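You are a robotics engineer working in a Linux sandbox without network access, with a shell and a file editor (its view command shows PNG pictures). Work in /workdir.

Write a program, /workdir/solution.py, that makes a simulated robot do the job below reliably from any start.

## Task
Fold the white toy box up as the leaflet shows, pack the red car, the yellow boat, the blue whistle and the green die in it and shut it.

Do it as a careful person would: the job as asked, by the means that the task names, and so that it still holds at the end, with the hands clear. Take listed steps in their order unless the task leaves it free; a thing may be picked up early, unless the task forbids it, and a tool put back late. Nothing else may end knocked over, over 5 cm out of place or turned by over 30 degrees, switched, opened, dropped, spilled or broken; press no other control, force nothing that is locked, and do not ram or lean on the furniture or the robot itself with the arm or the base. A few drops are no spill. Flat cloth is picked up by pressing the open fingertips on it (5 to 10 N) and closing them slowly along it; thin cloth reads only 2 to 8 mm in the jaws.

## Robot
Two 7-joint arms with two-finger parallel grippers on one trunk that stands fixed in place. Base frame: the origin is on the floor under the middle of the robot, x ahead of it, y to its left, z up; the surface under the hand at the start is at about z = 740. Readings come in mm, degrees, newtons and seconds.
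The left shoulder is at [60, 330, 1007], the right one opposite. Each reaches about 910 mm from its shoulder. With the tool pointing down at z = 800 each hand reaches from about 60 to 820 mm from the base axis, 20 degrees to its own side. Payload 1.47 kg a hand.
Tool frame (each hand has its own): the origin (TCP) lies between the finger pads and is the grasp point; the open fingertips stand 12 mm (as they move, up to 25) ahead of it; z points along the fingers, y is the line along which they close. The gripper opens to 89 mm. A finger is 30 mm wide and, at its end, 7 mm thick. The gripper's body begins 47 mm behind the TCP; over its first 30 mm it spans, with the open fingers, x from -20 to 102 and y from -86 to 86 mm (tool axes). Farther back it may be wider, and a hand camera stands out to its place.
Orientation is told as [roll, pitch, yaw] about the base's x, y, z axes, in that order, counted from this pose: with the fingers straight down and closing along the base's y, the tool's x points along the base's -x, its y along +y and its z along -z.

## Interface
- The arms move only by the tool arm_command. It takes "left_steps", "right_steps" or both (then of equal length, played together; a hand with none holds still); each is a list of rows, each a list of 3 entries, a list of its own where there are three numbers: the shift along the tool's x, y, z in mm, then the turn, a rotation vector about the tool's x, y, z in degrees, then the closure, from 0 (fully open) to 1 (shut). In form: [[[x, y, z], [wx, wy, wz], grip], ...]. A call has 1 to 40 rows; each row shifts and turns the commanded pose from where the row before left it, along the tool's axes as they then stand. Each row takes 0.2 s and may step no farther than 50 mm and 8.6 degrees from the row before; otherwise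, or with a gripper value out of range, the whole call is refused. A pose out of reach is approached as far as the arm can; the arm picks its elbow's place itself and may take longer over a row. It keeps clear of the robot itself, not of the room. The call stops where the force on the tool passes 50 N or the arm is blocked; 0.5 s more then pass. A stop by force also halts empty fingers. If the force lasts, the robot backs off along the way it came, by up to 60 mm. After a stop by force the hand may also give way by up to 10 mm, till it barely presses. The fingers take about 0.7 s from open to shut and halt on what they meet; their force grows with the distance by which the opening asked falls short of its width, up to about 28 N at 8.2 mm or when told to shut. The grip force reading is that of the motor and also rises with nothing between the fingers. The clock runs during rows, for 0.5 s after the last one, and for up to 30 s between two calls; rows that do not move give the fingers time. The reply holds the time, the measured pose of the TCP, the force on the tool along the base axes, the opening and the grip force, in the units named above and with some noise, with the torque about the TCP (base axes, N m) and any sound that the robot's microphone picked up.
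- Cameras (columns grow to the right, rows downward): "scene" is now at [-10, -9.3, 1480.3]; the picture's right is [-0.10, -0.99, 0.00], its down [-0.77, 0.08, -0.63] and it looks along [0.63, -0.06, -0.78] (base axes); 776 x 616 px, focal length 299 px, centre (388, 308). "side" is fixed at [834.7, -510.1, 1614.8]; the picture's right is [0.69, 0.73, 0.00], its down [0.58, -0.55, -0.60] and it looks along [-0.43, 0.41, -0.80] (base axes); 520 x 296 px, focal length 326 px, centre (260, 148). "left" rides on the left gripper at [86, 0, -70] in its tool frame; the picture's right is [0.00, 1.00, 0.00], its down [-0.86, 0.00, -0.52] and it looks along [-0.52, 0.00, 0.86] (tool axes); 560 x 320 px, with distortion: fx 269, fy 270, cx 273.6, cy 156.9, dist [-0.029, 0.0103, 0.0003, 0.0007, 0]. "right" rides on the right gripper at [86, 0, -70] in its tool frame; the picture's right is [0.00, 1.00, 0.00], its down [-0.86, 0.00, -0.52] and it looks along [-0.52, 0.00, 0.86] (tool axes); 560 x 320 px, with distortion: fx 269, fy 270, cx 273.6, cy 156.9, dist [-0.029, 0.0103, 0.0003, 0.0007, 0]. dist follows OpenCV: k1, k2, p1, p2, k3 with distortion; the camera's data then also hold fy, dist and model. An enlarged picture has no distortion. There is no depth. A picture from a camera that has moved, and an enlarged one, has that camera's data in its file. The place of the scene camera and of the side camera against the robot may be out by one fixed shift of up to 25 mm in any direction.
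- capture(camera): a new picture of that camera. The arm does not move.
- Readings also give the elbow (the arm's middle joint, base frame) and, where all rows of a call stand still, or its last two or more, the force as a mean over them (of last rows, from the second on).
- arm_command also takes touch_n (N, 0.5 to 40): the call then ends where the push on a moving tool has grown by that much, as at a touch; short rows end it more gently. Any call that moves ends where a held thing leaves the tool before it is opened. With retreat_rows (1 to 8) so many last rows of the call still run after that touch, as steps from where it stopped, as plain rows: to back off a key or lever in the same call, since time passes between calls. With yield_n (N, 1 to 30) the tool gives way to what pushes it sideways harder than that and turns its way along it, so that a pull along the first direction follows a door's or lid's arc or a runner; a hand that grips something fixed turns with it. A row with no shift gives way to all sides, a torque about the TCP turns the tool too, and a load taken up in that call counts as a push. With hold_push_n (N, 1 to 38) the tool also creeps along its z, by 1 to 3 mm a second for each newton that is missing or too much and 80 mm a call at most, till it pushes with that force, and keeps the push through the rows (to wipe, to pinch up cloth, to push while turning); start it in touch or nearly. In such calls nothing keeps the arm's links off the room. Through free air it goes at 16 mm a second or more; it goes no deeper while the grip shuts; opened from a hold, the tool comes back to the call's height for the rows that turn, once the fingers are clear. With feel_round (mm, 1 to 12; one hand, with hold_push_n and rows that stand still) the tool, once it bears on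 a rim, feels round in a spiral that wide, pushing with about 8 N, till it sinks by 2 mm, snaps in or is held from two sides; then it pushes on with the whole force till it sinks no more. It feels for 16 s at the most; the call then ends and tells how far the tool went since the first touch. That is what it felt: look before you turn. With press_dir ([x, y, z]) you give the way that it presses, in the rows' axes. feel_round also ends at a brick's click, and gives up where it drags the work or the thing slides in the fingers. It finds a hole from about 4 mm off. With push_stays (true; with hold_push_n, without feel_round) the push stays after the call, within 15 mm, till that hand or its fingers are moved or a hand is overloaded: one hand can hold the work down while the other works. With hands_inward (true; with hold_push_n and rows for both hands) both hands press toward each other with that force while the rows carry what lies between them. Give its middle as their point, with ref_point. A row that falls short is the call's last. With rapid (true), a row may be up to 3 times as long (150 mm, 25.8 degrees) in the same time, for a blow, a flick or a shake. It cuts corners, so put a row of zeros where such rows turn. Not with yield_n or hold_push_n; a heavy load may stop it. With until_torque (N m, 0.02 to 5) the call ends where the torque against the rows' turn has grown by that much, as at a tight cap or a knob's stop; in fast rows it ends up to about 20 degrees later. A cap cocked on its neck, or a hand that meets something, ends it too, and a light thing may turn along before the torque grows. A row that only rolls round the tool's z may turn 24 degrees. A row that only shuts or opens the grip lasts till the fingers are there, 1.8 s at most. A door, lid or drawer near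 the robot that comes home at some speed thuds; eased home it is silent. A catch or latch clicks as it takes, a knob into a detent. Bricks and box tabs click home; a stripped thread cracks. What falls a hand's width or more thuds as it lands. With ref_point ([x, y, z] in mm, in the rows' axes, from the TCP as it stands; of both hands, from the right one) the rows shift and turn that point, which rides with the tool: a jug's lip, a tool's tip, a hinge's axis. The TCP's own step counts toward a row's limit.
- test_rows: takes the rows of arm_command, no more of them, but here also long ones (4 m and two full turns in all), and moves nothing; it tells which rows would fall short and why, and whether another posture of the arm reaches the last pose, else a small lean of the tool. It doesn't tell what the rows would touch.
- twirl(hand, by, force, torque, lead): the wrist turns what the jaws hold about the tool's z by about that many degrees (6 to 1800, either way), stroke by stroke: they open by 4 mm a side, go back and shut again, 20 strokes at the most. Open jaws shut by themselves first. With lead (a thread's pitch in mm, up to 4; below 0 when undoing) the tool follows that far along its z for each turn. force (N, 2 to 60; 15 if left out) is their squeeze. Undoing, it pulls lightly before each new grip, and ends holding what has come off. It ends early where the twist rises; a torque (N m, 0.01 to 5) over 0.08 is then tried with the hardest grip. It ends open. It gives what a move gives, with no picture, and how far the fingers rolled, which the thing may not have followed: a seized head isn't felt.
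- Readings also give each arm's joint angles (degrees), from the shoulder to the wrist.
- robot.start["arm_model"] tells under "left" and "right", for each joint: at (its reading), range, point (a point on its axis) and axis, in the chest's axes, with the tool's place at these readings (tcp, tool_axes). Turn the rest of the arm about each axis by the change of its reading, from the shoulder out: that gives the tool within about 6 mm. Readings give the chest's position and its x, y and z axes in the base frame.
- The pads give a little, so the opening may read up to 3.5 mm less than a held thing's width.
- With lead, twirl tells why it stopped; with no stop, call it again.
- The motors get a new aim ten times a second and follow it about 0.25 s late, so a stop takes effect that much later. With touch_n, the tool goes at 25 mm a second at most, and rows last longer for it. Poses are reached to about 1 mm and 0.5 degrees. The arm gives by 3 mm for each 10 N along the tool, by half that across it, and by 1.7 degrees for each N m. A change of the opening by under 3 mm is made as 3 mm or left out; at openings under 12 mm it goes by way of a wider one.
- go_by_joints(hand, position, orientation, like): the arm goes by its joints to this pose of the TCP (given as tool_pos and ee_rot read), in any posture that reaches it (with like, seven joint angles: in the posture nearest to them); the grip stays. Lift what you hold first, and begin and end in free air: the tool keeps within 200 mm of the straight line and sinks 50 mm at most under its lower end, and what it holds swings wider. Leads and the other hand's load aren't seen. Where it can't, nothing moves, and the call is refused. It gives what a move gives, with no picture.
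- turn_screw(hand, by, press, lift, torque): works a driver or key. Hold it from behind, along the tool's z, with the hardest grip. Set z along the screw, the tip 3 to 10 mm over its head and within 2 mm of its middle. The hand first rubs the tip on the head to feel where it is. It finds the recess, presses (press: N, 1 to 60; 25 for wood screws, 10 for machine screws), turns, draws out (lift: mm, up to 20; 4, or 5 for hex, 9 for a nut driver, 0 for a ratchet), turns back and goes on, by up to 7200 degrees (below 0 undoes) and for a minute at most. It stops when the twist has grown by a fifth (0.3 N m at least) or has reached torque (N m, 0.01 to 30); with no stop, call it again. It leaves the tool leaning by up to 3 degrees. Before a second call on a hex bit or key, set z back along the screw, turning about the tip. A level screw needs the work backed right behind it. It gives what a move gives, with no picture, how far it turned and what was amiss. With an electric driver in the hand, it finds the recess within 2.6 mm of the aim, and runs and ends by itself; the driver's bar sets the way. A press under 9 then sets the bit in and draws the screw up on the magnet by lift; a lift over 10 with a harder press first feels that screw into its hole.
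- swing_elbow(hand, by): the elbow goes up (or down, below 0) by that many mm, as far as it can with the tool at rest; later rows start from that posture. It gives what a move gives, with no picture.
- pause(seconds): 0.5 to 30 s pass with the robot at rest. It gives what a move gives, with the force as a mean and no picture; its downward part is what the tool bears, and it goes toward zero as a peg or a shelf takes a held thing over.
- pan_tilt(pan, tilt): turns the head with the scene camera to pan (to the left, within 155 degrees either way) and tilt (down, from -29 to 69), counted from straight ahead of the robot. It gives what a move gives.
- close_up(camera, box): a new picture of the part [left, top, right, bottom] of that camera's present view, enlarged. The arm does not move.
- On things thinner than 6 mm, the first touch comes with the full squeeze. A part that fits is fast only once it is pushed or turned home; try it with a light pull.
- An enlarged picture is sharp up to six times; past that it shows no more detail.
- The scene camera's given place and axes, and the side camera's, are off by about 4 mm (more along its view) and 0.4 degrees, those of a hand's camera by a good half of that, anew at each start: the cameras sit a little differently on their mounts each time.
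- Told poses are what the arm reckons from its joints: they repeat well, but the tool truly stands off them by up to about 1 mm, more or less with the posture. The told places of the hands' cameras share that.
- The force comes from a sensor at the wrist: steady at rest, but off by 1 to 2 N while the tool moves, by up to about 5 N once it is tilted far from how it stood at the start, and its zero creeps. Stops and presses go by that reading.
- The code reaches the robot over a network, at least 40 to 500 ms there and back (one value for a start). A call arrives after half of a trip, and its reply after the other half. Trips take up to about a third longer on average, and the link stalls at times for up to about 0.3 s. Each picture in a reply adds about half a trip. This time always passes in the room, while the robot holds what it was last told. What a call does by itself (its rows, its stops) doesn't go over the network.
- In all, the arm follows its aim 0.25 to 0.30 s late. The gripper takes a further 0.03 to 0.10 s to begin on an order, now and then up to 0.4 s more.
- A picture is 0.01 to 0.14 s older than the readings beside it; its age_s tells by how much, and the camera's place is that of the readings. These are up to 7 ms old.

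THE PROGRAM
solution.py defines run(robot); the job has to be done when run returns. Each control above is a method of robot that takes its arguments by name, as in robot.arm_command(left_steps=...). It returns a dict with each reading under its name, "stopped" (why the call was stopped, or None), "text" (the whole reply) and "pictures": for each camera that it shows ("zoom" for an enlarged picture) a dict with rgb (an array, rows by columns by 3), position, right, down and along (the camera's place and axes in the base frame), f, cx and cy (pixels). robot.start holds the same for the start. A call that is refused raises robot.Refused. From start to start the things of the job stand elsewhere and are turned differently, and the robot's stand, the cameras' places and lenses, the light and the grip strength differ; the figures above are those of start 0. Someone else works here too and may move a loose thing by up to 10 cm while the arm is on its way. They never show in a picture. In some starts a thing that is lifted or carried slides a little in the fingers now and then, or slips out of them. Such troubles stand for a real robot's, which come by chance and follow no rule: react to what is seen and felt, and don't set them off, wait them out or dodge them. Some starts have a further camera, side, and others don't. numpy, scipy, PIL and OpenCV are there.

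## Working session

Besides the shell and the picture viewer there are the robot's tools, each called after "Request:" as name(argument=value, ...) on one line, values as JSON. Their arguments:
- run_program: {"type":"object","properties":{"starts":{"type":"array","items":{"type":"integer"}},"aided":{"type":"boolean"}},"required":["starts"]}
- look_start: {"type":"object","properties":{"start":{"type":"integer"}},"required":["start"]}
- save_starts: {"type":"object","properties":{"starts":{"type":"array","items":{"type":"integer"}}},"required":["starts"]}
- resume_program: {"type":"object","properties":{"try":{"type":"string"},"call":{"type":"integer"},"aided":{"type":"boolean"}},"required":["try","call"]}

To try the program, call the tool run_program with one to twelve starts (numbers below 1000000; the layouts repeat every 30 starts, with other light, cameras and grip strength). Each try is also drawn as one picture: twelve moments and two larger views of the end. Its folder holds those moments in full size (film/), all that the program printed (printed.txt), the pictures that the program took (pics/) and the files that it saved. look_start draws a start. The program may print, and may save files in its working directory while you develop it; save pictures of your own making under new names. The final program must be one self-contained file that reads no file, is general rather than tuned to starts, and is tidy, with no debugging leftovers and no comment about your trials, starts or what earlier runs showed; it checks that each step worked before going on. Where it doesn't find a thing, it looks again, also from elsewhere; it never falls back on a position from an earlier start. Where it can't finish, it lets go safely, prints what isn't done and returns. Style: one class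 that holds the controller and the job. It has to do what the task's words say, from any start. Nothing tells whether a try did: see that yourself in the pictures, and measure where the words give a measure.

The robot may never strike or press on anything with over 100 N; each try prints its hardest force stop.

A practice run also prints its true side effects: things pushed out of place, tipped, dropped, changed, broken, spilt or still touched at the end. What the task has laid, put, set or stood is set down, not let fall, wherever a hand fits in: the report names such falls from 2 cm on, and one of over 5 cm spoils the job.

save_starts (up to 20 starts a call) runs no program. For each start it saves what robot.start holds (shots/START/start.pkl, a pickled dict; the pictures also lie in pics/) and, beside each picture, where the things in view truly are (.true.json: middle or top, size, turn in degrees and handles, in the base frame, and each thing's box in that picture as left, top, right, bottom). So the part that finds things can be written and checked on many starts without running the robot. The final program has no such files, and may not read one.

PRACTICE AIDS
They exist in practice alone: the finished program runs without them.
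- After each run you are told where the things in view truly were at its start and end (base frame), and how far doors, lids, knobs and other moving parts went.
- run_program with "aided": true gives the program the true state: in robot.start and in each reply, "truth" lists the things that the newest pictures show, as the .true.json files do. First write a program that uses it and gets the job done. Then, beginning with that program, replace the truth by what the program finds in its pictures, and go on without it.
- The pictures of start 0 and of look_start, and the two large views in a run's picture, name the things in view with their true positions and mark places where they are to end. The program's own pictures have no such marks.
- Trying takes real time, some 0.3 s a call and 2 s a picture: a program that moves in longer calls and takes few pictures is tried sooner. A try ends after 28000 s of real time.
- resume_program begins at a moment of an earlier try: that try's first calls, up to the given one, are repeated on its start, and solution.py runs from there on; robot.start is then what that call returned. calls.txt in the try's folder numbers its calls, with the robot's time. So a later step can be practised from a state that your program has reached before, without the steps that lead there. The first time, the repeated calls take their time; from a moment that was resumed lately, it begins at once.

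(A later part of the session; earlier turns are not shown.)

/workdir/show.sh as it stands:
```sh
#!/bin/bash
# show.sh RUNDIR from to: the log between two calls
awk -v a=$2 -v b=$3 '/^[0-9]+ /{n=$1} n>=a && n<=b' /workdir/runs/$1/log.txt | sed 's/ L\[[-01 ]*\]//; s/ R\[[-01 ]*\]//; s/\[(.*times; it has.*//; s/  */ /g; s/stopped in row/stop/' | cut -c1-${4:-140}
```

```bash
cd /workdir && ./show.sh 059_start1 28 96 120 | grep -v "TOY"
```

```text
48 80s l[-1.1 50.5 4.5] w0.0 e244 
49 81s l[-0.8 50.5 1.6] w0.0 e244 L[-1 1 9] 
 SEE 50 scene 0.97 [556.9 71.7 268.7] err[-1.1 -0.3 -0.3] 
51 85s l[-32.5 51.6 1.6] w0.0 e247 L[4 1 9] box[533 71 741] 179/0 
52 86s l[-12.5 49.8 8.3] w0.0 e249 box[529 71 741] 179/0 
53 88s l[-13. 49.8 130.7] w0.0 e268 
54 91s go_by_joints l[-135.3 -238.1 276.6] w0.0 e333 
 SEE 55 scene 0.98 [528.5 70.6 268.7] err[-0.5 -0.4 -0.3] 
56 97s l[ 49. -40.2 8.8] w0.0 e295 
57 98s l[ 48.1 -39.8 2.1] w0.0 e297 L[-4 1 30] 
58 100s l[ 48.1 -39.8 2.1] w0.0 e298 L[-5 0 36] 
 SEE 59 scene 0.98 [528.5 70.7 268.7] err[-0.5 -0.3 -0.3] 
60 105s r[-157.2 20.8 3.3] w0.0 e237 L[-5 1 36] 
61 106s r[-157.4 21.3 -1.7] w0.0 e236 L[-4 0 36] 
62 107s r[-158.4 21.5 -2.3] w0.0 e236 L[-5 0 36] 
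63 108s r[-158.2 21.5 -3.6] w0.0 e235 L[-5 0 36] 
64 111s r[-152.4 22.3 -4.6] w0.0 e235 L[-2 0 35] R[-12 -3 4] box[530 71 741] 179/0 
65 112s r[-152.4 22.5 -3.7] w0.0 e236 L[-2 0 35] 
66 113s r[-151.8 22.5 -2.2] w0.0 e236 L[-2 0 35] R[-10 -2 0] Rs=2 
67 115s r[-150.4 22.5 7.1] w0.0 e239 L[-2 0 35] R[-10 -3 0] Rs=13 
68 117s r[-146.9 22.4 17.3] w0.0 e242 L[-1 0 34] R[-9 -3 2] Rs=25 
69 118s r[-139.9 21.4 27.4] w0.0 e244 L[-1 0 35] R[-6 -2 2] Rs=40 box[531 71 741] 179/0 
70 120s r[-135.6 21.1 31.2] w0.0 e245 L[-1 0 35] R[-4 0 1] Rs=47 
71 123s r[-73.2 21. 47.5] w0.0 e243 L[-1 0 34] R[0 0 2] Rs=118 
72 125s r[-139. 20.6 33.5] w0.0 e244 L[-1 0 35] Rs=37 
73 128s r[-58.3 21.3 21.2] w0.0 e235 L[-2 0 36] Rs=42 
74 137s pause L[-1 0 35] 
75 139s r[-146.1 21.3 19.2] w0.0 e240 L[ 0 0 34] Rs=19 
76 141s r[-146. 21.7 130.4] w0.0 e267 L[-1 0 35] Rs=40 
77 144s go_by_joints r[-119.2 386.9 276.8] w0.0 e331 L[-1 0 35] 
78 146s l[ 48.5 -39.4 23.1] w0.0 e296 box[530 72 741] 179/0 
79 147s l[ 48.6 -39.7 129.8] w0.0 e304 
80 150s go_by_joints l[-133.4 -239. 276.7] w0.0 e331 
 SEE 81 scene 0.98 [529. 71.1 269. ] err[-1. -0.9 -0. ] ns=40
82 156s l[ 50.2 -41.4 7.3] w0.0 e297 
83 158s l[ 49.6 -41.4 2.1] w0.0 e299 L[-4 0 31] 
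84 159s l[ 49.7 -41.4 2. ] w0.0 e300 L[-5 1 36] 
 SEE 85 scene 0.98 [529. 71.2 269. ] err[-1. -0.8 -0. ] ns=40
86 165s r[-158.8 20.2 2.7] w0.0 e237 L[-4 1 36] 
87 166s r[-158.7 21. -1.8] w0.0 e236 L[-4 1 36] 
88 167s r[-159.6 21.1 -3.6] w0.0 e235 L[-4 1 36] 
89 168s r[-159.5 22.1 -5.9] w0.0 e235 L[-4 1 36] 
90 171s r[-134.5 21.8 -5.3] w0.0 e234 L[-4 1 35] R[-13 -3 6] Rs=50 
91 172s r[-134.4 21.8 -5.3] w0.0 e234 L[-4 1 35] 
92 173s r[-134.4 21.8 -5.2] w0.0 e234 L[-4 1 36] R[-10 1 -4] 
93 174s r[-134.4 21.9 -3.1] w0.0 e235 L[-4 1 36] R[-10 1 -5] 
94 177s r[-124.5 22.3 10.6] w0.0 e239 L[-4 1 36] Rs=64 
95 178s r[-160.3 19.1 14.2] w0.0 e240 L[-4 1 36] Rs=55 
96 179s r[-157.9 19.8 2.8] w0.0 e236 L[-4 1 36] 
```

```bash
cd /workdir && ./show.sh 059_start3 40 50 150 | grep -v "SEE"; echo; ./show.sh 059_start3 60 64 150; echo;  ./show.sh 059_start3 104 113 170; grep -m1 "^48 " runs/059_start3/log.txt | cut -c1-250
```

```text
43 59s l[-141. -200.2 92. ] w51.9 e333 
 TOY 44 left red car misfit 0.23 [639. 337.5] err[ 4. -1.5 -0.4]
45 61s l[-136.5 -205.2 31.2] w51.9 e332 
46 63s l[-137. -205. 2.2] w51.9 e332 
47 64s l[-136.8 -205. 0.5] w28.0 e332 
48 68s l[-143.8 -218.5 53.4] w28.0 e357 stop 15 (left hand): the arm was blocked (forearm on somethi [('the left forearm leant on something, up ', '')
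Trying again: the left hand did not get there: stop 15 (left hand): the arm was blocked (forearm on something outside); the commanded pose is now the 
49 72s l[-143.3 -219. 0.4] w28.0 e360 stop 14 (left hand): the force on the tool changed by as muc [('hardest press of base, trunk or arm so f', '37 N
50 73s l[-143.3 -219. 1.4] w40.5 e359 [('hardest press of base, trunk or arm so f', '37 N')]

60 82s l[-139. -216.3 29.9] w50.8 e334 [('hardest press of base, trunk or arm so f', '37 N')]
61 83s l[-139.7 -216.3 1.8] w50.8 e334 [('hardest press of base, trunk or arm so f', '37 N')]
62 85s l[-139.6 -216.6 0.3] w28.0 e334 L[0 1 2] [('hardest press of base, trunk or arm so f', '37 N')]
63 89s l[-151.5 -231. 52.7] w28.0 e356 stop 13 (left hand): the arm was blocked (forearm on somethi [('the left forearm leant on something, up ', ''),
Trying again: the left hand did not get there: stop 13 (left hand): the arm was blocked (forearm on something outside); the commanded pose is now the 
64 92s l[-151. -230.7 0.5] w28.0 e359 stop 14 (left hand): the force on the tool changed by as muc [('hardest press of base, trunk or arm so f', '57 N

108 142s l[ 50.1 -39.3 8.5] w0.0 e282 [('hardest press of base, trunk or arm so f', '57 N')]
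109 144s l[ 50.1 -39.4 2.3] w0.0 e284 L[-2 0 31] [('hardest press of base, trunk or arm so f', '57 N')]
110 145s l[ 50.1 -39.3 2.3] w0.0 e285 L[-2 -1 35] [('hardest press of base, trunk or arm so f', '57 N')]
 SEE 111 scene 0.98 [624.8 91. 233.2] err[-0.2 -0. 0.2] 
112 149s r[-152.4 29.9 105.6] w0.0 e183 L[-1 -1 35] [('right hand out of reach, approached as f', 'row 14 (row 14: the arm would meet the other arm; short by 13.0 mm and 
Trying again: the right hand did not get there: 103 mm short
113 150s r[-152.8 30. 105.2] w12.0 e183 L[-2 -1 35] [('hardest press of base, trunk or arm so f', '57 N')]
48 68s l[-143.8 -218.5   53.4] w28.0 e357 L[0 0 0] R[0 0 0]   stopped in row 15 (left hand): the arm was blocked (forearm on somethi [('the left forearm leant on something, up ', ''), ('hardest press of base, trunk or arm so f', '37 N')]
```

```bash
cd /workdir && ./show.sh 059_start9 40 56 150 | grep -v "SEE"; echo; grep SEE runs/059_start9/log.txt | sed -n '9,22p' | cut -c1-100
```

```text
43 78s l[197.4 245.9 94.9] w51.7 e324 
 TOY 44 left red car misfit 0.13 [672.5 321.3] err[-1.5 2.3 -0.7]
45 81s l[199.8 251.3 32.4] w51.7 e323 
46 83s l[199.5 251.3 3.7] w51.7 e323 
47 85s l[199.5 251.3 1.3] w27.9 e323 
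48 89s l[235.1 246.5 54.8] w27.9 e371 stop 19 (left hand): the arm was blocked; the commanded pose [('the left forearm leant on something, up ', ''), 
Trying again: the left hand did not get there: stop 19 (left hand): the arm was blocked; the commanded pose is now the measured one
49 93s l[236.4 246.6 2.1] w27.9 e371 [('the left forearm leant on something, up ', ''), ('hardest press of base, trunk or arm so f', '35 N')]
50 95s l[236.3 244.3 3.9] w40.3 e372 [('the left forearm leant on something, up ', ''), ('hardest press of base, trunk or arm so f', '35 N')]
51 96s l[232.6 240.9 8.7] w40.3 e371 stop 2 (left hand): the arm was blocked; the commanded pose [('the left forearm leant on something, up ', ''), ('
While letting go: the left hand did not get there: stop 2 (left hand): the arm was blocked; the commanded pose is now the measured one
52 97s l[229.7 241. 13.4] w40.3 e371 stop 2 (left hand): the arm was blocked; the commanded pose [('the left forearm leant on something, up ', ''), ('
While letting go: the left hand did not get there: stop 2 (left hand): the arm was blocked; the commanded pose is now the measured one
53 100s l[230.4 241.3 129.3] w40.3 e364 [('hardest press of base, trunk or arm so f', '41 N')]
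54 103s go_by_joints l[-73.3 270.3 276.5] w40.3 e330 [('hardest press of base, trunk or arm so f', '41 N')]
 TOY 56 scene red car misfit 0.21 [704.1 315.6] err[-4.9 -3.4 0.2]
 TOY 58 scene yellow boat misfit 0.34 [ 717.9 -337.7] err[-7.1 2.3 0. ]
 TOY 60 scene blue whistle misfit 0.20 [ 464.2 -362.1] err[-5.8 4.9 -2.6]
 TOY 62 scene green die misfit 0.35 [691.9 404.5] err[ 1.9 -3.5 71.2]

  SEE 67 scene 0.95 [499.9  51.9  95.7] err[-0.1 -0.1 -0.3] 
  SEE 96 scene 0.89 [500.3  52.1  96.1] err[0.3 0.1 0.1] ns=59
  SEE 99 scene 0.86 [500.7  52.   96.1] err[-0.3 -0.   0.1] ns=59
  SEE 109 scene 0.86 [500.2  52.1  96.1] err[0.2 0.1 0.1] ns=59
  SEE 113 scene 0.82 [500.4  52.3  96.1] err[0.4 0.3 0.1] ns=59
  SEE 123 scene 0.83 [500.4  52.8  96.1] err[ 0.4 -0.2  0.1] ns=59
  SEE 127 scene 0.77 [500.5  52.9  96.1] err[-0.5 -0.1  0.1] ns=58
  SEE 137 scene 0.81 [500.2  53.6  96.1] err[ 0.2 -0.4  0.1] ns=59
  SEE 146 scene 0.80 [500.2  53.6  96.1] err[ 0.2 -0.4  0.1] ns=59
  SEE 150 scene 0.77 [500.1  53.7  96.1] err[ 0.1 -0.3  0.1] ns=59
  SEE 160 scene 0.82 [499.5  54.   96.2] err[0.5 0.  0.2] ns=59
  SEE 164 scene 0.77 [500.1  53.9  96.2] err[ 0.1 -0.1  0.2] ns=59
  SEE 174 scene 0.80 [500.1  54.   96.1] err[ 0.1 -0.   0.1] ns=59
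  SEE 178 scene 0.76 [500.1  54.1  96.2] err[0.1 0.1 0.2] ns=59
```

```bash
cd /workdir && ./show.sh 059_start9 67 100 110 | sed "s/\[('hardest.*//" | grep -v TOY; python3 -c "
import cv2,numpy as np,glob
a=cv2.imread('runs/059_start9/fit096.jpg'); b=cv2.imread('runs/059_start9/fit109.jpg'); cv2.imwrite('dev/a.png',np.hstack([a,b]))
for d in sorted(glob.glob('runs/05[129]_start*/room.png')):
    r=cv2.imread(d,0)[::-1,::-1]
    print(d,[int(-700+4*(175+np.argmax(r[(x-100)//4,175:]==0))) for x in (450,520,600,680)])
"
```

```text
68 122s r[-158.6 -21.5 3.3] w0.0 e256 L[-4 1 35] 
69 124s r[-158.2 -21.5 -0.9] w0.0 e255 L[-4 1 35] 
70 125s r[-158.9 -21.6 -2.3] w0.0 e254 L[-4 1 35] 
71 126s r[-159.2 -22.7 -3.9] w0.0 e254 L[-3 1 35] 
72 129s r[-158.2 -22.3 -3.9] w0.0 e254 L[-3 1 34] R[-12 -2 5] 
73 130s r[-158.2 -22.3 -3.8] w0.0 e254 L[-3 1 35] R[-12 -1 1] 
74 131s r[-158.3 -22.4 -3.6] w0.0 e254 L[-4 1 35] R[-10 2 -6] 
75 132s r[-151.1 -22. 3.4] w0.0 e256 L[-4 1 35] 
76 134s r[-160.5 -19.6 7.9] w0.0 e258 L[-4 1 34] 
77 136s r[-157.1 -20.2 3.1] w0.0 e256 L[-3 1 34] 
78 137s r[-157.3 -19.6 -0.5] w0.0 e255 L[-4 1 34] R[0 0 2] 
79 140s r[-152.5 -20. -0.4] w0.0 e254 L[-3 1 34] R[-11 -3 8] 
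80 141s r[-152.3 -20. -0.4] w0.0 e254 L[-3 1 34] R[-12 -3 4] 
81 142s r[-151.4 -20.5 0.7] w0.0 e255 L[-2 0 34] R[-11 -2 0] box[501 52 741] 6/0 
82 144s r[-150. -20.8 9.3] w0.0 e258 L[-1 0 34] R[-9 -2 0] Ls=11 box[502 52 741] 6/0 
83 146s r[-147.1 -20.9 19.3] w0.0 e260 L[-1 0 33] R[-9 -2 1] Ls=22 
84 148s r[-141.3 -21. 29.7] w0.0 e263 L[-1 0 33] R[-8 -2 4] Ls=35 
85 149s r[-136.6 -20.8 35.4] w0.0 e264 L[-1 0 33] R[-7 -3 4] Ls=43 
86 152s r[-78.7 -20.9 46. ] w0.0 e260 L[-1 0 33] Ls=115 
87 154s r[-144. -20.6 32.5] w0.0 e264 L[-1 0 33] Ls=57 
88 157s r[-64.7 -21.3 23.7] w0.0 e252 L[-1 1 33] R[-6 -3 6] Lbe=-14 Lfe=-14 Ls=146 
89 166s pause L[ 0 0 33] R[-3 -1 4] Lbe=-27 Lfe=-27 Ls=149 
90 169s r[-150.3 -20.7 18.7] w0.0 e259 L[-1 0 33] Lbe=-12 Lfe=-12 Ls=88 
91 170s r[-151.3 -21.1 130.4] w0.0 e286 L[-1 1 34] 
92 173s go_by_joints r[-134.6 -352.9 276.7] w0.0 e328 L[-1 1 34] 
93 175s l[48.6 39.2 23. ] w0.0 e294 box[500 52 741] 6/0 
94 177s l[ 49.4 39.1 130.9] w0.0 e304 
95 178s go_by_joints l[-73.3 269.6 276.9] w0.0 e329 
 SEE 96 scene 0.89 [500.3 52.1 96.1] err[0.3 0.1 0.1] ns=59
97 184s l[48.5 42.4 4.9] w0.0 e295 
98 186s l[49.1 42.3 1.4] w0.0 e297 L[-4 1 31] box[501 52 741] 6/0 
 SEE 99 scene 0.86 [500.7 52. 96.1] err[-0.3 -0. 0.1] ns=59
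100 191s r[-154.8 -20.9 34.6] w0.0 e267 L[-4 1 31] 
runs/051_start1/room.png [492, 492, 492, 496]
runs/051_start13/room.png [544, 544, 548, 0]
runs/051_start4/room.png [592, 592, 592, 504]
runs/051_start6/room.png [496, 496, 496, 496]
runs/052_start1/room.png [492, 492, 492, 492]
runs/052_start4/room.png [592, 596, 592, 504]
runs/059_start0/room.png [496, 496, 492, 496]
runs/059_start1/room.png [492, 492, 492, 496]
runs/059_start2/room.png [496, 496, 496, 496]
runs/059_start3/room.png [496, 496, 496, 496]
runs/059_start5/room.png [496, 496, 496, 496]
runs/059_start6/room.png [496, 496, 496, 496]
runs/059_start8/room.png [592, 592, 592, 484]
runs/059_start9/room.png [496, 492, 492, 492]
```

View /workdir/dev/a.png

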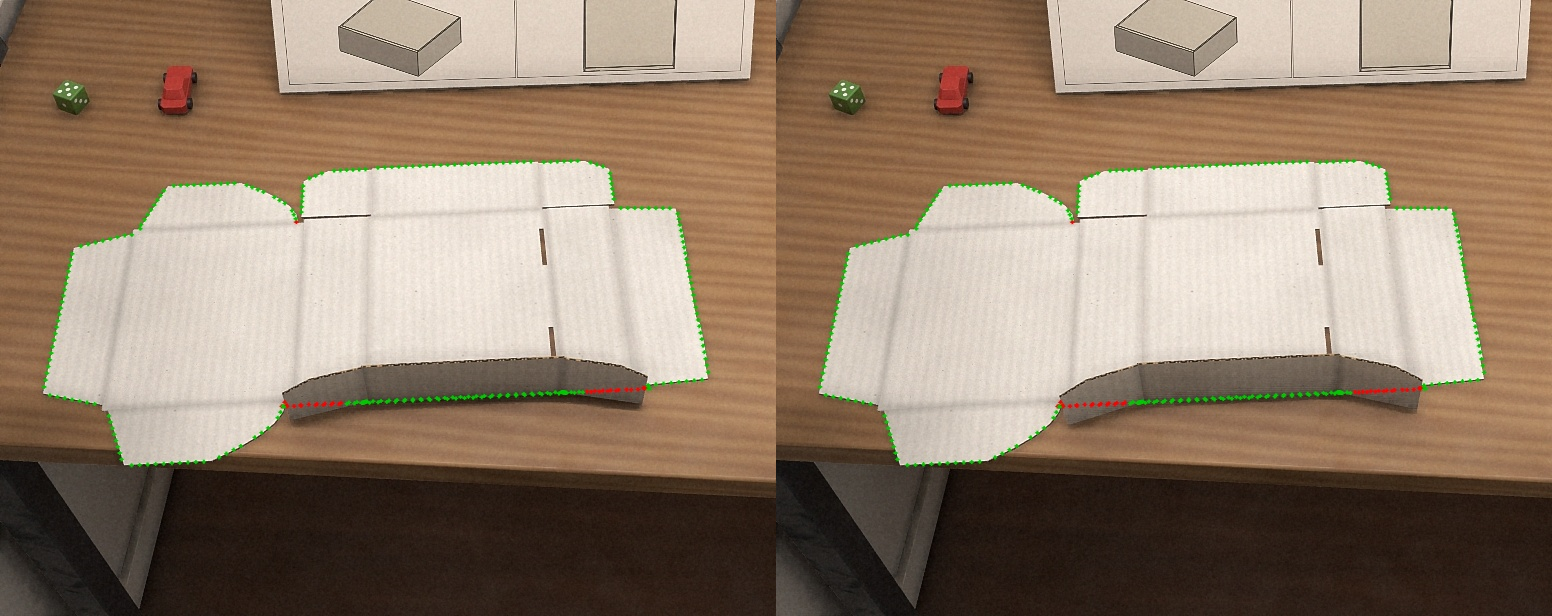

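```bash
cd /workdir; wc dev/job.py dev/aid.py; sed -n 1,420p dev/job.py
```

```text
 1198  7358 61879 dev/job.py
   81   397  5580 dev/aid.py
 1279  7755 67459 total
import re

import cv2
import numpy as np
from scipy.spatial.transform import Rotation

UP = np.array([0.0, 0.0, 1.0])
HANDS = ("left", "right")
OPEN = 89.0
FINGER = 15.0
PRY = 11.5
SHOULDER = {"left": np.array([60.0, 330.0, 1007.0]), "right": np.array([60.0, -330.0, 1007.0])}


# The blank, in mm from the middle of its floor: across it, and along it toward the lid.
# Each panel has its parent and its outline; the outline begins with the crease.
PANELS = {
    "floor": (None, [(-86, 72), (86, 72), (86, -72), (-86, -72)]),
    "front wall": ("floor", [(-86.5, -72), (86.5, -72), (86.5, -124.1), (-86.5, -124.1)]),
    "wall top": ("front wall", [(-86, -124.1), (86, -124.1), (86, -128.9), (-86, -128.9)]),
    "inner wall": ("wall top", [(-84, -128.9), (84, -128.9), (81, -180.5), (-81, -180.5)]),
    "back wall": (None, [(-86, 72), (86, 72), (86, 124.1), (-86, 124.1)]),
    "lid": ("back wall", [(-83.3, 124.1), (83.3, 124.1), (83.3, 261.1), (-83.3, 261.1)]),
    "flap": ("lid", [(-78.5, 261.1), (78.5, 261.1), (66.5, 305.5), (-66.5, 305.5)]),
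}
SIDES = {"near": -1, "far": 1}
PANELS.update({
    side + name: (parent.replace("*", side), [(sign * a, b) for a, b in outline])
    for side, sign in SIDES.items() for name, parent, outline in [
        (" side", "floor", [(86, -70.5), (86, 70.5), (138.3, 70.5), (138.3, -70.5)]),
        (" front ear", "* side", [(88, -69.7), (137, -69.7), (137, -110), (127, -130), (88, -130)]),
        (" back ear", "* side", [(88, 69.7), (137, 69.7), (137, 106.5), (127, 126.5), (88, 126.5)]),
        (" wing", "lid", [(82.5, 257), (82.5, 129), (100, 136), (114, 154), (127.5, 178), (127.5, 239)])]})
# Each toy's length, width and height, its hue from and to, and its place in the box.
TOYS = {"red car": ((52, 28, 19), (-15, 14), (32, -26)), "yellow boat": ((55, 26, 20), (39, 68), (-32, -22)),
        "blue whistle": ((48, 24, 17), (175, 230), (32, 33)), "green die": ((20, 20, 20), (75, 135), (-32, 38))}
POSE = {"x": 30.0, "y": 30.0, "yaw": 10.0}
MOUNT = ("dx", "dy", "dz", "rx", "ry", "rz")


def unit(v):
    v = np.asarray(v, float)
    return v / np.linalg.norm(v)


def turn(axis, degrees):
    return Rotation.from_rotvec(unit(axis) * np.radians(degrees)).as_matrix()


def cos(degrees):
    return np.cos(np.radians(degrees))


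def sin(degrees):
    return np.sin(np.radians(degrees))


def heading(v):
    return np.degrees(np.arctan2(v[1], v[0]))


def tool_frame(camera, toward=None, lean=0.0):
    """Fingers down, hand camera on the side `camera`, wrist leaning `toward`."""
    x = unit([camera[0], camera[1], 0.0])
    frame = np.column_stack([x, np.cross(-UP, x), -UP])
    return frame if not lean else turn(np.cross(UP, toward), lean) @ frame


def tip_reach(width):
    """How far the fingertips stand ahead of the TCP at this opening."""
    return np.sqrt(55.0 ** 2 - (width / 2 - 8.2) ** 2) - 30.8


def project(picture, points):
    """Pixel of each base-frame point."""
    rays = np.asarray(points, float) - picture["position"]
    depth = np.maximum(rays @ picture["along"], 1.0)
    x, y = rays @ picture["right"] / depth, rays @ picture["down"] / depth
    if picture.get("dist") is not None:
        k1, k2, p1, p2, k3 = picture["dist"]
        r2 = np.minimum(x * x + y * y, 2.0)
        gain = 1 + r2 * (k1 + r2 * (k2 + r2 * k3))
        x, y = x * gain + 2 * p1 * x * y + p2 * (r2 + 2 * x * x), y * gain + p1 * (r2 + 2 * y * y) + 2 * p2 * x * y
    return np.stack([picture["f"] * x + picture["cx"], picture.get("fy", picture["f"]) * y + picture["cy"]], -1)


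def sample(image, pixels):
    pixels = (pixels - 0.5).astype(np.float32)
    return cv2.remap(image, pixels[..., 0], pixels[..., 1], cv2.INTER_LINEAR)


def remounted(picture, model):
    """The picture with its camera shifted and turned by the model's mount errors."""
    errors = np.array([model.get(k, 0.0) for k in MOUNT])
    spin = Rotation.from_rotvec(errors[3:], degrees=True).as_matrix()
    return {**picture, "position": picture["position"] + errors[:3], **{k: spin @ picture[k] for k in ("right", "down", "along")}}


def hinge(outline, degrees):
    """The motion that folds a panel up about its crease."""
    start, end, beyond = (np.r_[corner, 0.0] for corner in outline[:3])
    axis = (end - start) * np.sign(np.cross(end - start, beyond - start)[2])
    motion = np.eye(4)
    motion[:3, :3] = cv2.Rodrigues(unit(axis) * np.radians(degrees))[0]
    motion[:3, 3] = start - motion[:3, :3] @ start
    return motion


def family(name):
    """A panel and all that hang on it."""
    return [name] + [panel for child, (parent, _) in PANELS.items() if parent == name for panel in family(child)]


def rim(outline):
    """Points round a panel, with the outward direction at each."""
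    corners = np.array(outline, float)
    points, normals = [], []
    for start, end in zip(corners, np.roll(corners, -1, 0)):
        count = int(np.linalg.norm(end - start) / 6)
        normal = unit([end[1] - start[1], start[0] - end[0]])
        points += [start + (end - start) * (i + 1) / (count + 1) for i in range(count)]
        normals += [normal * np.sign(normal @ (start - corners.mean(0)))] * count
    return np.array(points), np.array(normals)


class Trouble(Exception):
    """A step did not work."""


class Job:
    def __init__(self, robot):
        self.robot = robot
        self.state = dict(robot.start)
        self.table = 740.0
        self.pressed = {}
        self.mount = {}
        self.gains = {}
        self.toys = {}
        self.clicks = 0
        self.box = {"x": 500.0, "y": 0.0, "yaw": 90.0, **dict.fromkeys(PANELS, 0.0)}
        rims = [rim(outline) for _, outline in PANELS.values()]
        self.rim_point, self.rim_normal = (np.vstack(part) for part in zip(*rims))
        self.rim_panel = np.concatenate([[i] * len(points) for i, (points, _) in enumerate(rims)])
        self.aim = {h: self.pose(h) for h in HANDS}
        self.width = {h: float(np.clip(self.state[h + "_gripper_width"], 0, OPEN)) for h in HANDS}

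    # ------------------------------------------------------------ motion
    def call(self, control, **arguments):
        try:
            reply = getattr(self.robot, control)(**arguments)
        except self.robot.Refused as refusal:
            raise Trouble("%s was refused: %s" % (control, refusal))
        self.state.update(reply)
        self.clicks += str(reply.get("heard")).count("click")
        if reply.get("stopped"):
            self.aim = {hand: self.pose(hand) for hand in HANDS}
            self.pressed = dict.fromkeys(self.pressed, np.zeros(3))
        return reply

    def pose(self, hand):
        angles = Rotation.from_euler("xyz", self.state[hand + "_ee_rot"], degrees=True)
        return np.array(self.state[hand + "_tool_pos"], float), angles.as_matrix() @ np.diag([-1.0, 1.0, -1.0])

    def force(self, hand):
        return np.array(self.state[hand + "_force"], float)

    def tip(self, hand):
        place, frame = self.pose(hand)
        return place + frame[:, 2] * tip_reach(self.state[hand + "_gripper_width"])

    def split(self, hand, frame):
        """A tool frame as (lean vector, heading of the camera), clear of the wrist's dead angle."""
        axis = np.cross(-UP, frame[:, 2])
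        size = np.linalg.norm(axis)
        lean = axis / max(size, 1e-9) * np.arctan2(size, -frame[2, 2])
        azimuth = heading(Rotation.from_rotvec(-lean).apply(frame[:, 0]))
        dead = 160.0 if hand == "left" else 200.0
        return np.r_[lean, (azimuth - dead) % 360 + dead - 360]

    def rows(self, hand, way, speed):
        """Rows through waypoints (fingertip place, frame, opening), the waypoint of each row, and the last pose."""
        (place, frame), width = self.aim[hand], self.width[hand]
        rows, legs = [], []
        for leg, (goal, goal_frame, goal_width) in enumerate(way):
            start, start_width = place + frame[:, 2] * tip_reach(width), width
            a, b = self.split(hand, frame), self.split(hand, goal_frame)
            swing = np.degrees(np.linalg.norm(b[:3] - a[:3])) + abs(b[3] - a[3])
            count = int(np.ceil(max(np.linalg.norm(goal - start) / (0.2 * speed), abs(goal_width - width) / (0.2 * speed),
                                    swing / min(8.0, 0.2 * speed), 1.0)))
            for share in np.arange(1, count + 1) / count:
                c = a + (b - a) * share
                new_frame = Rotation.from_rotvec(c[:3]).as_matrix() @ tool_frame([cos(c[3]), sin(c[3])])
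                width = start_width + (goal_width - start_width) * share
                new_place = start + (goal - start) * share - new_frame[:, 2] * tip_reach(width)
                rows.append([(frame.T @ (new_place - place)).tolist(),
                             Rotation.from_matrix(frame.T @ new_frame).as_rotvec(degrees=True).tolist(),
                             float(np.clip(1 - width / OPEN, 0, 1))])
                legs.append(leg)
                place, frame = new_place, new_frame
        return rows, legs, (place, frame)

    def move(self, hand, *way, speed=200.0, loose=8.0, **options):
        """Go through waypoints, also when something slides out of the fingers on the way.

        Returns whether a touch ended the move; any other stop, or a miss by over `loose` mm, is trouble."""
        for _ in range(5):
            rows, legs, end = self.rows(hand, way, speed)
            for first in range(0, len(rows), 40):
                stop = self.call("arm_command", **{hand + "_steps": rows[first:first + 40]}, **options)["stopped"]
                if stop:
                    break
            row = re.search(r"row (\d+)", stop or "")
            done = min(first + int(row[1]), len(rows)) - 1 if row else len(rows) - 1
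            self.width[hand] = OPEN * (1 - rows[done][2])
            if not stop or "left the tool" not in stop:
                break
            way = way[legs[done]:]
        miss = np.linalg.norm(self.pose(hand)[0] - end[0])
        if not stop and miss <= loose:
            self.aim[hand] = end
            return False
        self.settle(hand)
        if stop and "touch_n" in options:
            return True
        raise Trouble("the %s hand did not get there: %s" % (hand, stop or "%.0f mm short" % miss))

    def aimed(self, hand):
        place, frame = self.aim[hand]
        return place + frame[:, 2] * tip_reach(self.width[hand]), frame, self.width[hand]

    def shift(self, hand, by, **options):
        tip, frame, width = self.aimed(hand)
        return self.move(hand, (tip + by, frame, width), **options)

    def settle(self, hand):
        """Take the measured pose of an unloaded hand as its aim."""
        self.aim[hand] = self.pose(hand)

    def jaws(self, hand, width):
        self.width[hand] = width
        self.call("arm_command", **{hand + "_steps": [[[0, 0, 0], [0, 0, 0], 1 - width / OPEN]]})
        return self.state[hand + "_gripper_width"]

    def push(self, hand, direction, newtons, steps, **options):
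        """Force-controlled push along `direction` while the tool makes these steps."""
        frame = self.aim[hand][1]
        grip = 1 - self.width[hand] / OPEN
        rows = [[(frame.T @ step).tolist(), [0, 0, 0], grip] for step in steps]
        reply = self.call("arm_command", **{hand + "_steps": rows}, hold_push_n=newtons,
                          press_dir=(frame.T @ direction).tolist(), **options)
        self.aim[hand] = (self.pose(hand)[0], frame)
        return reply

    def travel(self, hand, goal, frame, width, height=100.0):
        """Up, across the box and down to a fingertip place."""
        tip, now, opening = self.aimed(hand)
        level = max(self.table + height, self.box_top() + 40)
        if np.linalg.norm((goal - tip)[:2]) < 8 and np.allclose(frame, now, atol=0.03):
            return self.move(hand, (goal, frame, width))
        way = [(np.r_[tip[:2], level], now, opening)] if tip[2] < level - 3 else []
        way.append((np.r_[goal[:2], max(level, goal[2])], frame, width))
        if goal[2] < level - 3:
            way.append((goal, frame, width))
        self.tuck_elbow(hand)
        self.move(hand, *way)

    def within_reach(self, hand, tip, frame):
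        """The frame, leant toward the shoulder as far as the arm needs to reach the tip."""
        axis = np.cross(UP, SHOULDER[hand] - tip)
        for lean in range(0, 46, 2):
            leant = turn(axis, lean) @ frame
            if np.linalg.norm(tip - 271 * leant[:, 2] - SHOULDER[hand]) < 705:
                break
        return leant

    def nearest_hand(self, place):
        return min(HANDS, key=lambda hand: np.linalg.norm(place[:2] - SHOULDER[hand][:2]))

    def elbow_out(self, hand):
        """How far the elbow stands outside the upright plane through shoulder and wrist."""
        place, frame = self.pose(hand)
        normal = unit(np.cross(UP, place - 250 * frame[:, 2] - SHOULDER[hand]))
        return (np.array(self.state[hand + "_elbow"]) - SHOULDER[hand]) @ normal * (1 if hand == "left" else -1)

    def tuck_elbow(self, hand):
        if self.elbow_out(hand) > 20:
            self.call("swing_elbow", hand=hand, by=150)

    def withdraw(self, hand):
        """Stop pressing, rise and park the arm out of the scene camera's way, elbow up and hand camera ahead."""
        if hand in self.pressed:
            self.let_up(hand)
        park = [400.0, SHOULDER[hand][1] * 0.95, self.table + 300]
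        if np.linalg.norm(self.pose(hand)[0] - park) < 10:
            return
        rise = self.box_top() + 75 - self.aimed(hand)[0][2]
        if rise > 0:
            self.shift(hand, rise * UP, loose=100)
        self.call("go_by_joints", hand=hand, position=park, orientation=[0.0, 0.0, 180.0], like=[0.0, 0.0, 0.0, 100.0, 0.0, 75.0, 0.0])
        self.settle(hand)

    def wait(self, seconds):
        self.call("pause", seconds=seconds)

    # ------------------------------------------------------------ seeing the box
    def panel_frames(self, model):
        """Each panel's motion from the flat drawing to the base frame."""
        along = np.array([cos(model["yaw"]), sin(model["yaw"]), 0.0])
        base = np.eye(4)
        base[:3] = np.column_stack([np.cross(along, UP) * np.sign(along[1]), along, UP, [model["x"], model["y"], self.table + 0.8]])
        frames = {None: base}
        for name, (parent, outline) in PANELS.items():
            frames[name] = frames[parent] @ hinge(outline, model[name])
        return np.array([frames[name] for name in PANELS])

    def behind_arms(self, picture, points):
        """Which points the arms hide from this camera."""
        eye = picture["position"]
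        rays = points - eye
        lengths = np.linalg.norm(rays, axis=-1)
        hidden = np.zeros(points.shape[:-1], bool)
        for hand in HANDS:
            place, frame = self.pose(hand)
            elbow, wrist = np.array(self.state[hand + "_elbow"]), place - 250 * frame[:, 2]
            jaw = frame[:, 1] * self.state[hand + "_gripper_width"] / 2
            links = [(place + side * jaw + 8 * frame[:, 2], place + side * jaw - 45 * frame[:, 2], 22) for side in (-1, 1)]
            if picture["camera"] != hand:
                links += [(place - 70 * frame[:, 2], wrist, 60), (wrist, elbow, 75), (elbow, SHOULDER[hand], 80),
                          (place + frame @ [86, 0, -70], place + frame @ [50, 0, -110], 30)]
            for start, end, radius in links:
                for ball in np.linspace(start, end, int(np.linalg.norm(end - start) / radius * 2) + 2) - eye:
                    depth = rays @ ball / lengths
                    hidden |= (ball @ ball - depth ** 2 < radius ** 2) & (depth > 0) & (depth < lengths)
        return hidden

    def panel_hits(self, frames, eye, points):
        """For each panel and point, how far beyond the point the ray from the eye meets the panel."""
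        hits = []
        for frame, (_, outline) in zip(frames, PANELS.values()):
            start, rays = (eye - frame[:3, 3]) @ frame[:3, :3], (points - eye) @ frame[:3, :3]
            share = -start[2] / np.where(abs(rays[:, 2]) < 1e-6, 1e-6, rays[:, 2])
            corners = np.array(outline, float)
            edges, spots = np.roll(corners, -1, 0) - corners, (start + share[:, None] * rays)[:, None, :2] - corners
            turns = edges[:, 0] * spots[..., 1] - edges[:, 1] * spots[..., 0]
            inside = (turns > 0).all(1) | (turns < 0).all(1)
            hits.append(np.where(inside, (share - 1) * np.linalg.norm(rays, axis=1), np.inf))
        return np.array(hits)

    def edges(self, picture, model, span):
        """Where the model's visible edges should be, and how the picture darkens across them within `span` mm."""
        view, frames = remounted(picture, model), self.panel_frames(model)
        eye, own = view["position"], frames[self.rim_panel]
        faces = 0.8 * np.sign(np.einsum("ij,ij->i", eye - own[:, :3, 3], own[:, :3, 2]))
        flat = np.column_stack([self.rim_point, faces, np.ones(len(own))])
        points = np.einsum("ijk,ik->ij", own[:, :3], flat)
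        outward = np.einsum("ijk,ik->ij", own[:, :3, :2], self.rim_normal)
        others = np.arange(len(PANELS))[:, None] != self.rim_panel
        covered = ((self.panel_hits(frames, eye, points - 2 * outward) < 0) & others).any(0)
        continued = ((self.panel_hits(frames, eye, points + 3 * outward) < 12) & others).any(0)
        pixels = project(view, points)
        normals = (project(view, points + np.cross(outward, own[:, :3, 2])) - pixels) @ [[0, -1], [1, 0]]
        normals *= np.sign(np.einsum("ij,ij->i", normals, project(view, points + outward) - pixels))[:, None]
        normals /= np.maximum(np.linalg.norm(normals, axis=1, keepdims=True), 1e-9)
        inside = ((pixels > 6) & (pixels < np.array(picture["rgb"].shape[1::-1]) - 6)).all(1)
        seen = inside & ~covered & ~continued & ~self.behind_arms(view, points)
        if seen.sum() < 25:
            raise Trouble("the box is hidden")
        scale = view["f"] / np.linalg.norm(points[seen] - eye, axis=1).mean()
        offsets = np.arange(-int(2 * span * scale) - 4, int(2 * span * scale) + 5) / 2
        profile = sample(picture["white"], pixels[seen, None] + offsets[:, None] * normals[seen, None])
        steps = (profile[:, :-6] - profile[:, 6:]) / (np.maximum(profile[:, :-6], profile[:, 6:]).clip(0) + 40)
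        steps = np.where(points[seen, 2:] > self.table + 12, np.maximum(steps, -0.8 * steps), steps)
        best = np.argmax(steps * (1 - 0.5 * (offsets[3:-3] / offsets[-3]) ** 2), axis=1)
        peak = np.maximum(steps - 0.5 * steps[np.arange(len(best)), best, None], 0) * (abs(np.arange(steps.shape[1]) - best[:, None]) < 5)
        return {"panel": self.rim_panel[seen], "flat": flat[seen], "pixel": pixels[seen], "normal": normals[seen], "scale": scale,
                "offset": peak @ offsets[3:-3] / (peak.sum(1) + 1e-9), "strength": np.clip(steps.max(1) / 0.3 - 0.2, 0, 1)}

    def fit(self, picture, model, free, spans=(10, 7, 4, 3, 2, 2)):
        """Adjust the `free` values of the model (name: how far it may be off) to the edges in the picture."""
        names, spread = list(free), np.array(list(free.values()))
        model, first = dict(model), np.array([model.get(name, 0.0) for name in free])
        values = first.copy()
        for span in spans:
            edges = self.edges(picture, model, span)

            def across_edges(trial):
                points = np.einsum("ijk,ik->ij", self.panel_frames(trial)[edges["panel"], :3], edges["flat"])
                return np.einsum("ij,ij->i", project(remounted(picture, trial), points) - edges["pixel"], edges["normal"])

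            slopes = np.column_stack([across_edges({**model, name: value + 0.05}) / 0.05 for name, value in zip(names, values)])
            step = np.zeros(len(names))
            for tolerance in span * edges["scale"] * np.array([1, 0.5, 0.3, 0.2, 0.2]):
                weights = edges["strength"] / (1 + ((edges["offset"] - slopes @ step) / tolerance) ** 2) / tolerance ** 2 / 8
                step = np.linalg.solve((slopes.T * weights) @ slopes + np.diag(spread ** -2.0),
                                       (slopes.T * weights) @ edges["offset"] + (first - values) / spread ** 2)
            values = values + step
            model.update(zip(names, values))
        return model

    def support(self, picture, model, panels=PANELS):
        """The share of these panels' visible edges that the picture bears out."""
        edges = self.edges(picture, model, 1.5)
        chosen = np.isin(edges["panel"], [i for i, name in enumerate(PANELS) if name in panels])
        return edges["strength"][chosen].sum() / (chosen.sum() + 3)

    def ground(self, low, high, step, height=0.0):
        """A grid of points over the table; its rows run along x."""
        x, y = np.meshgrid(np.arange(low[0], high[0], step), np.arange(low[1], high[1], step), indexing="ij")
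        return np.stack([x, y, np.full_like(x, self.table + height, float)], -1)

    def silhouette(self, model, eye, grid):
        """The part of the grid that the box covers or hides from the eye."""
        mask = np.zeros(grid.shape[:2], np.uint8)
        for frame, (_, outline) in zip(self.panel_frames(model), PANELS.values()):
            rays = np.array(outline) @ frame[:3, :2].T + frame[:3, 3] - eye
            cells = (eye + rays * (grid[0, 0, 2] - eye[2]) / rays[:, 2:] - grid[0, 0]) / (grid[1, 0, 0] - grid[0, 0, 0])
            cv2.fillConvexPoly(mask, np.round(cells[:, 1::-1] * 16).astype(np.int32), 1, shift=4)
        return mask

    def search(self, picture, model, yaws):
```

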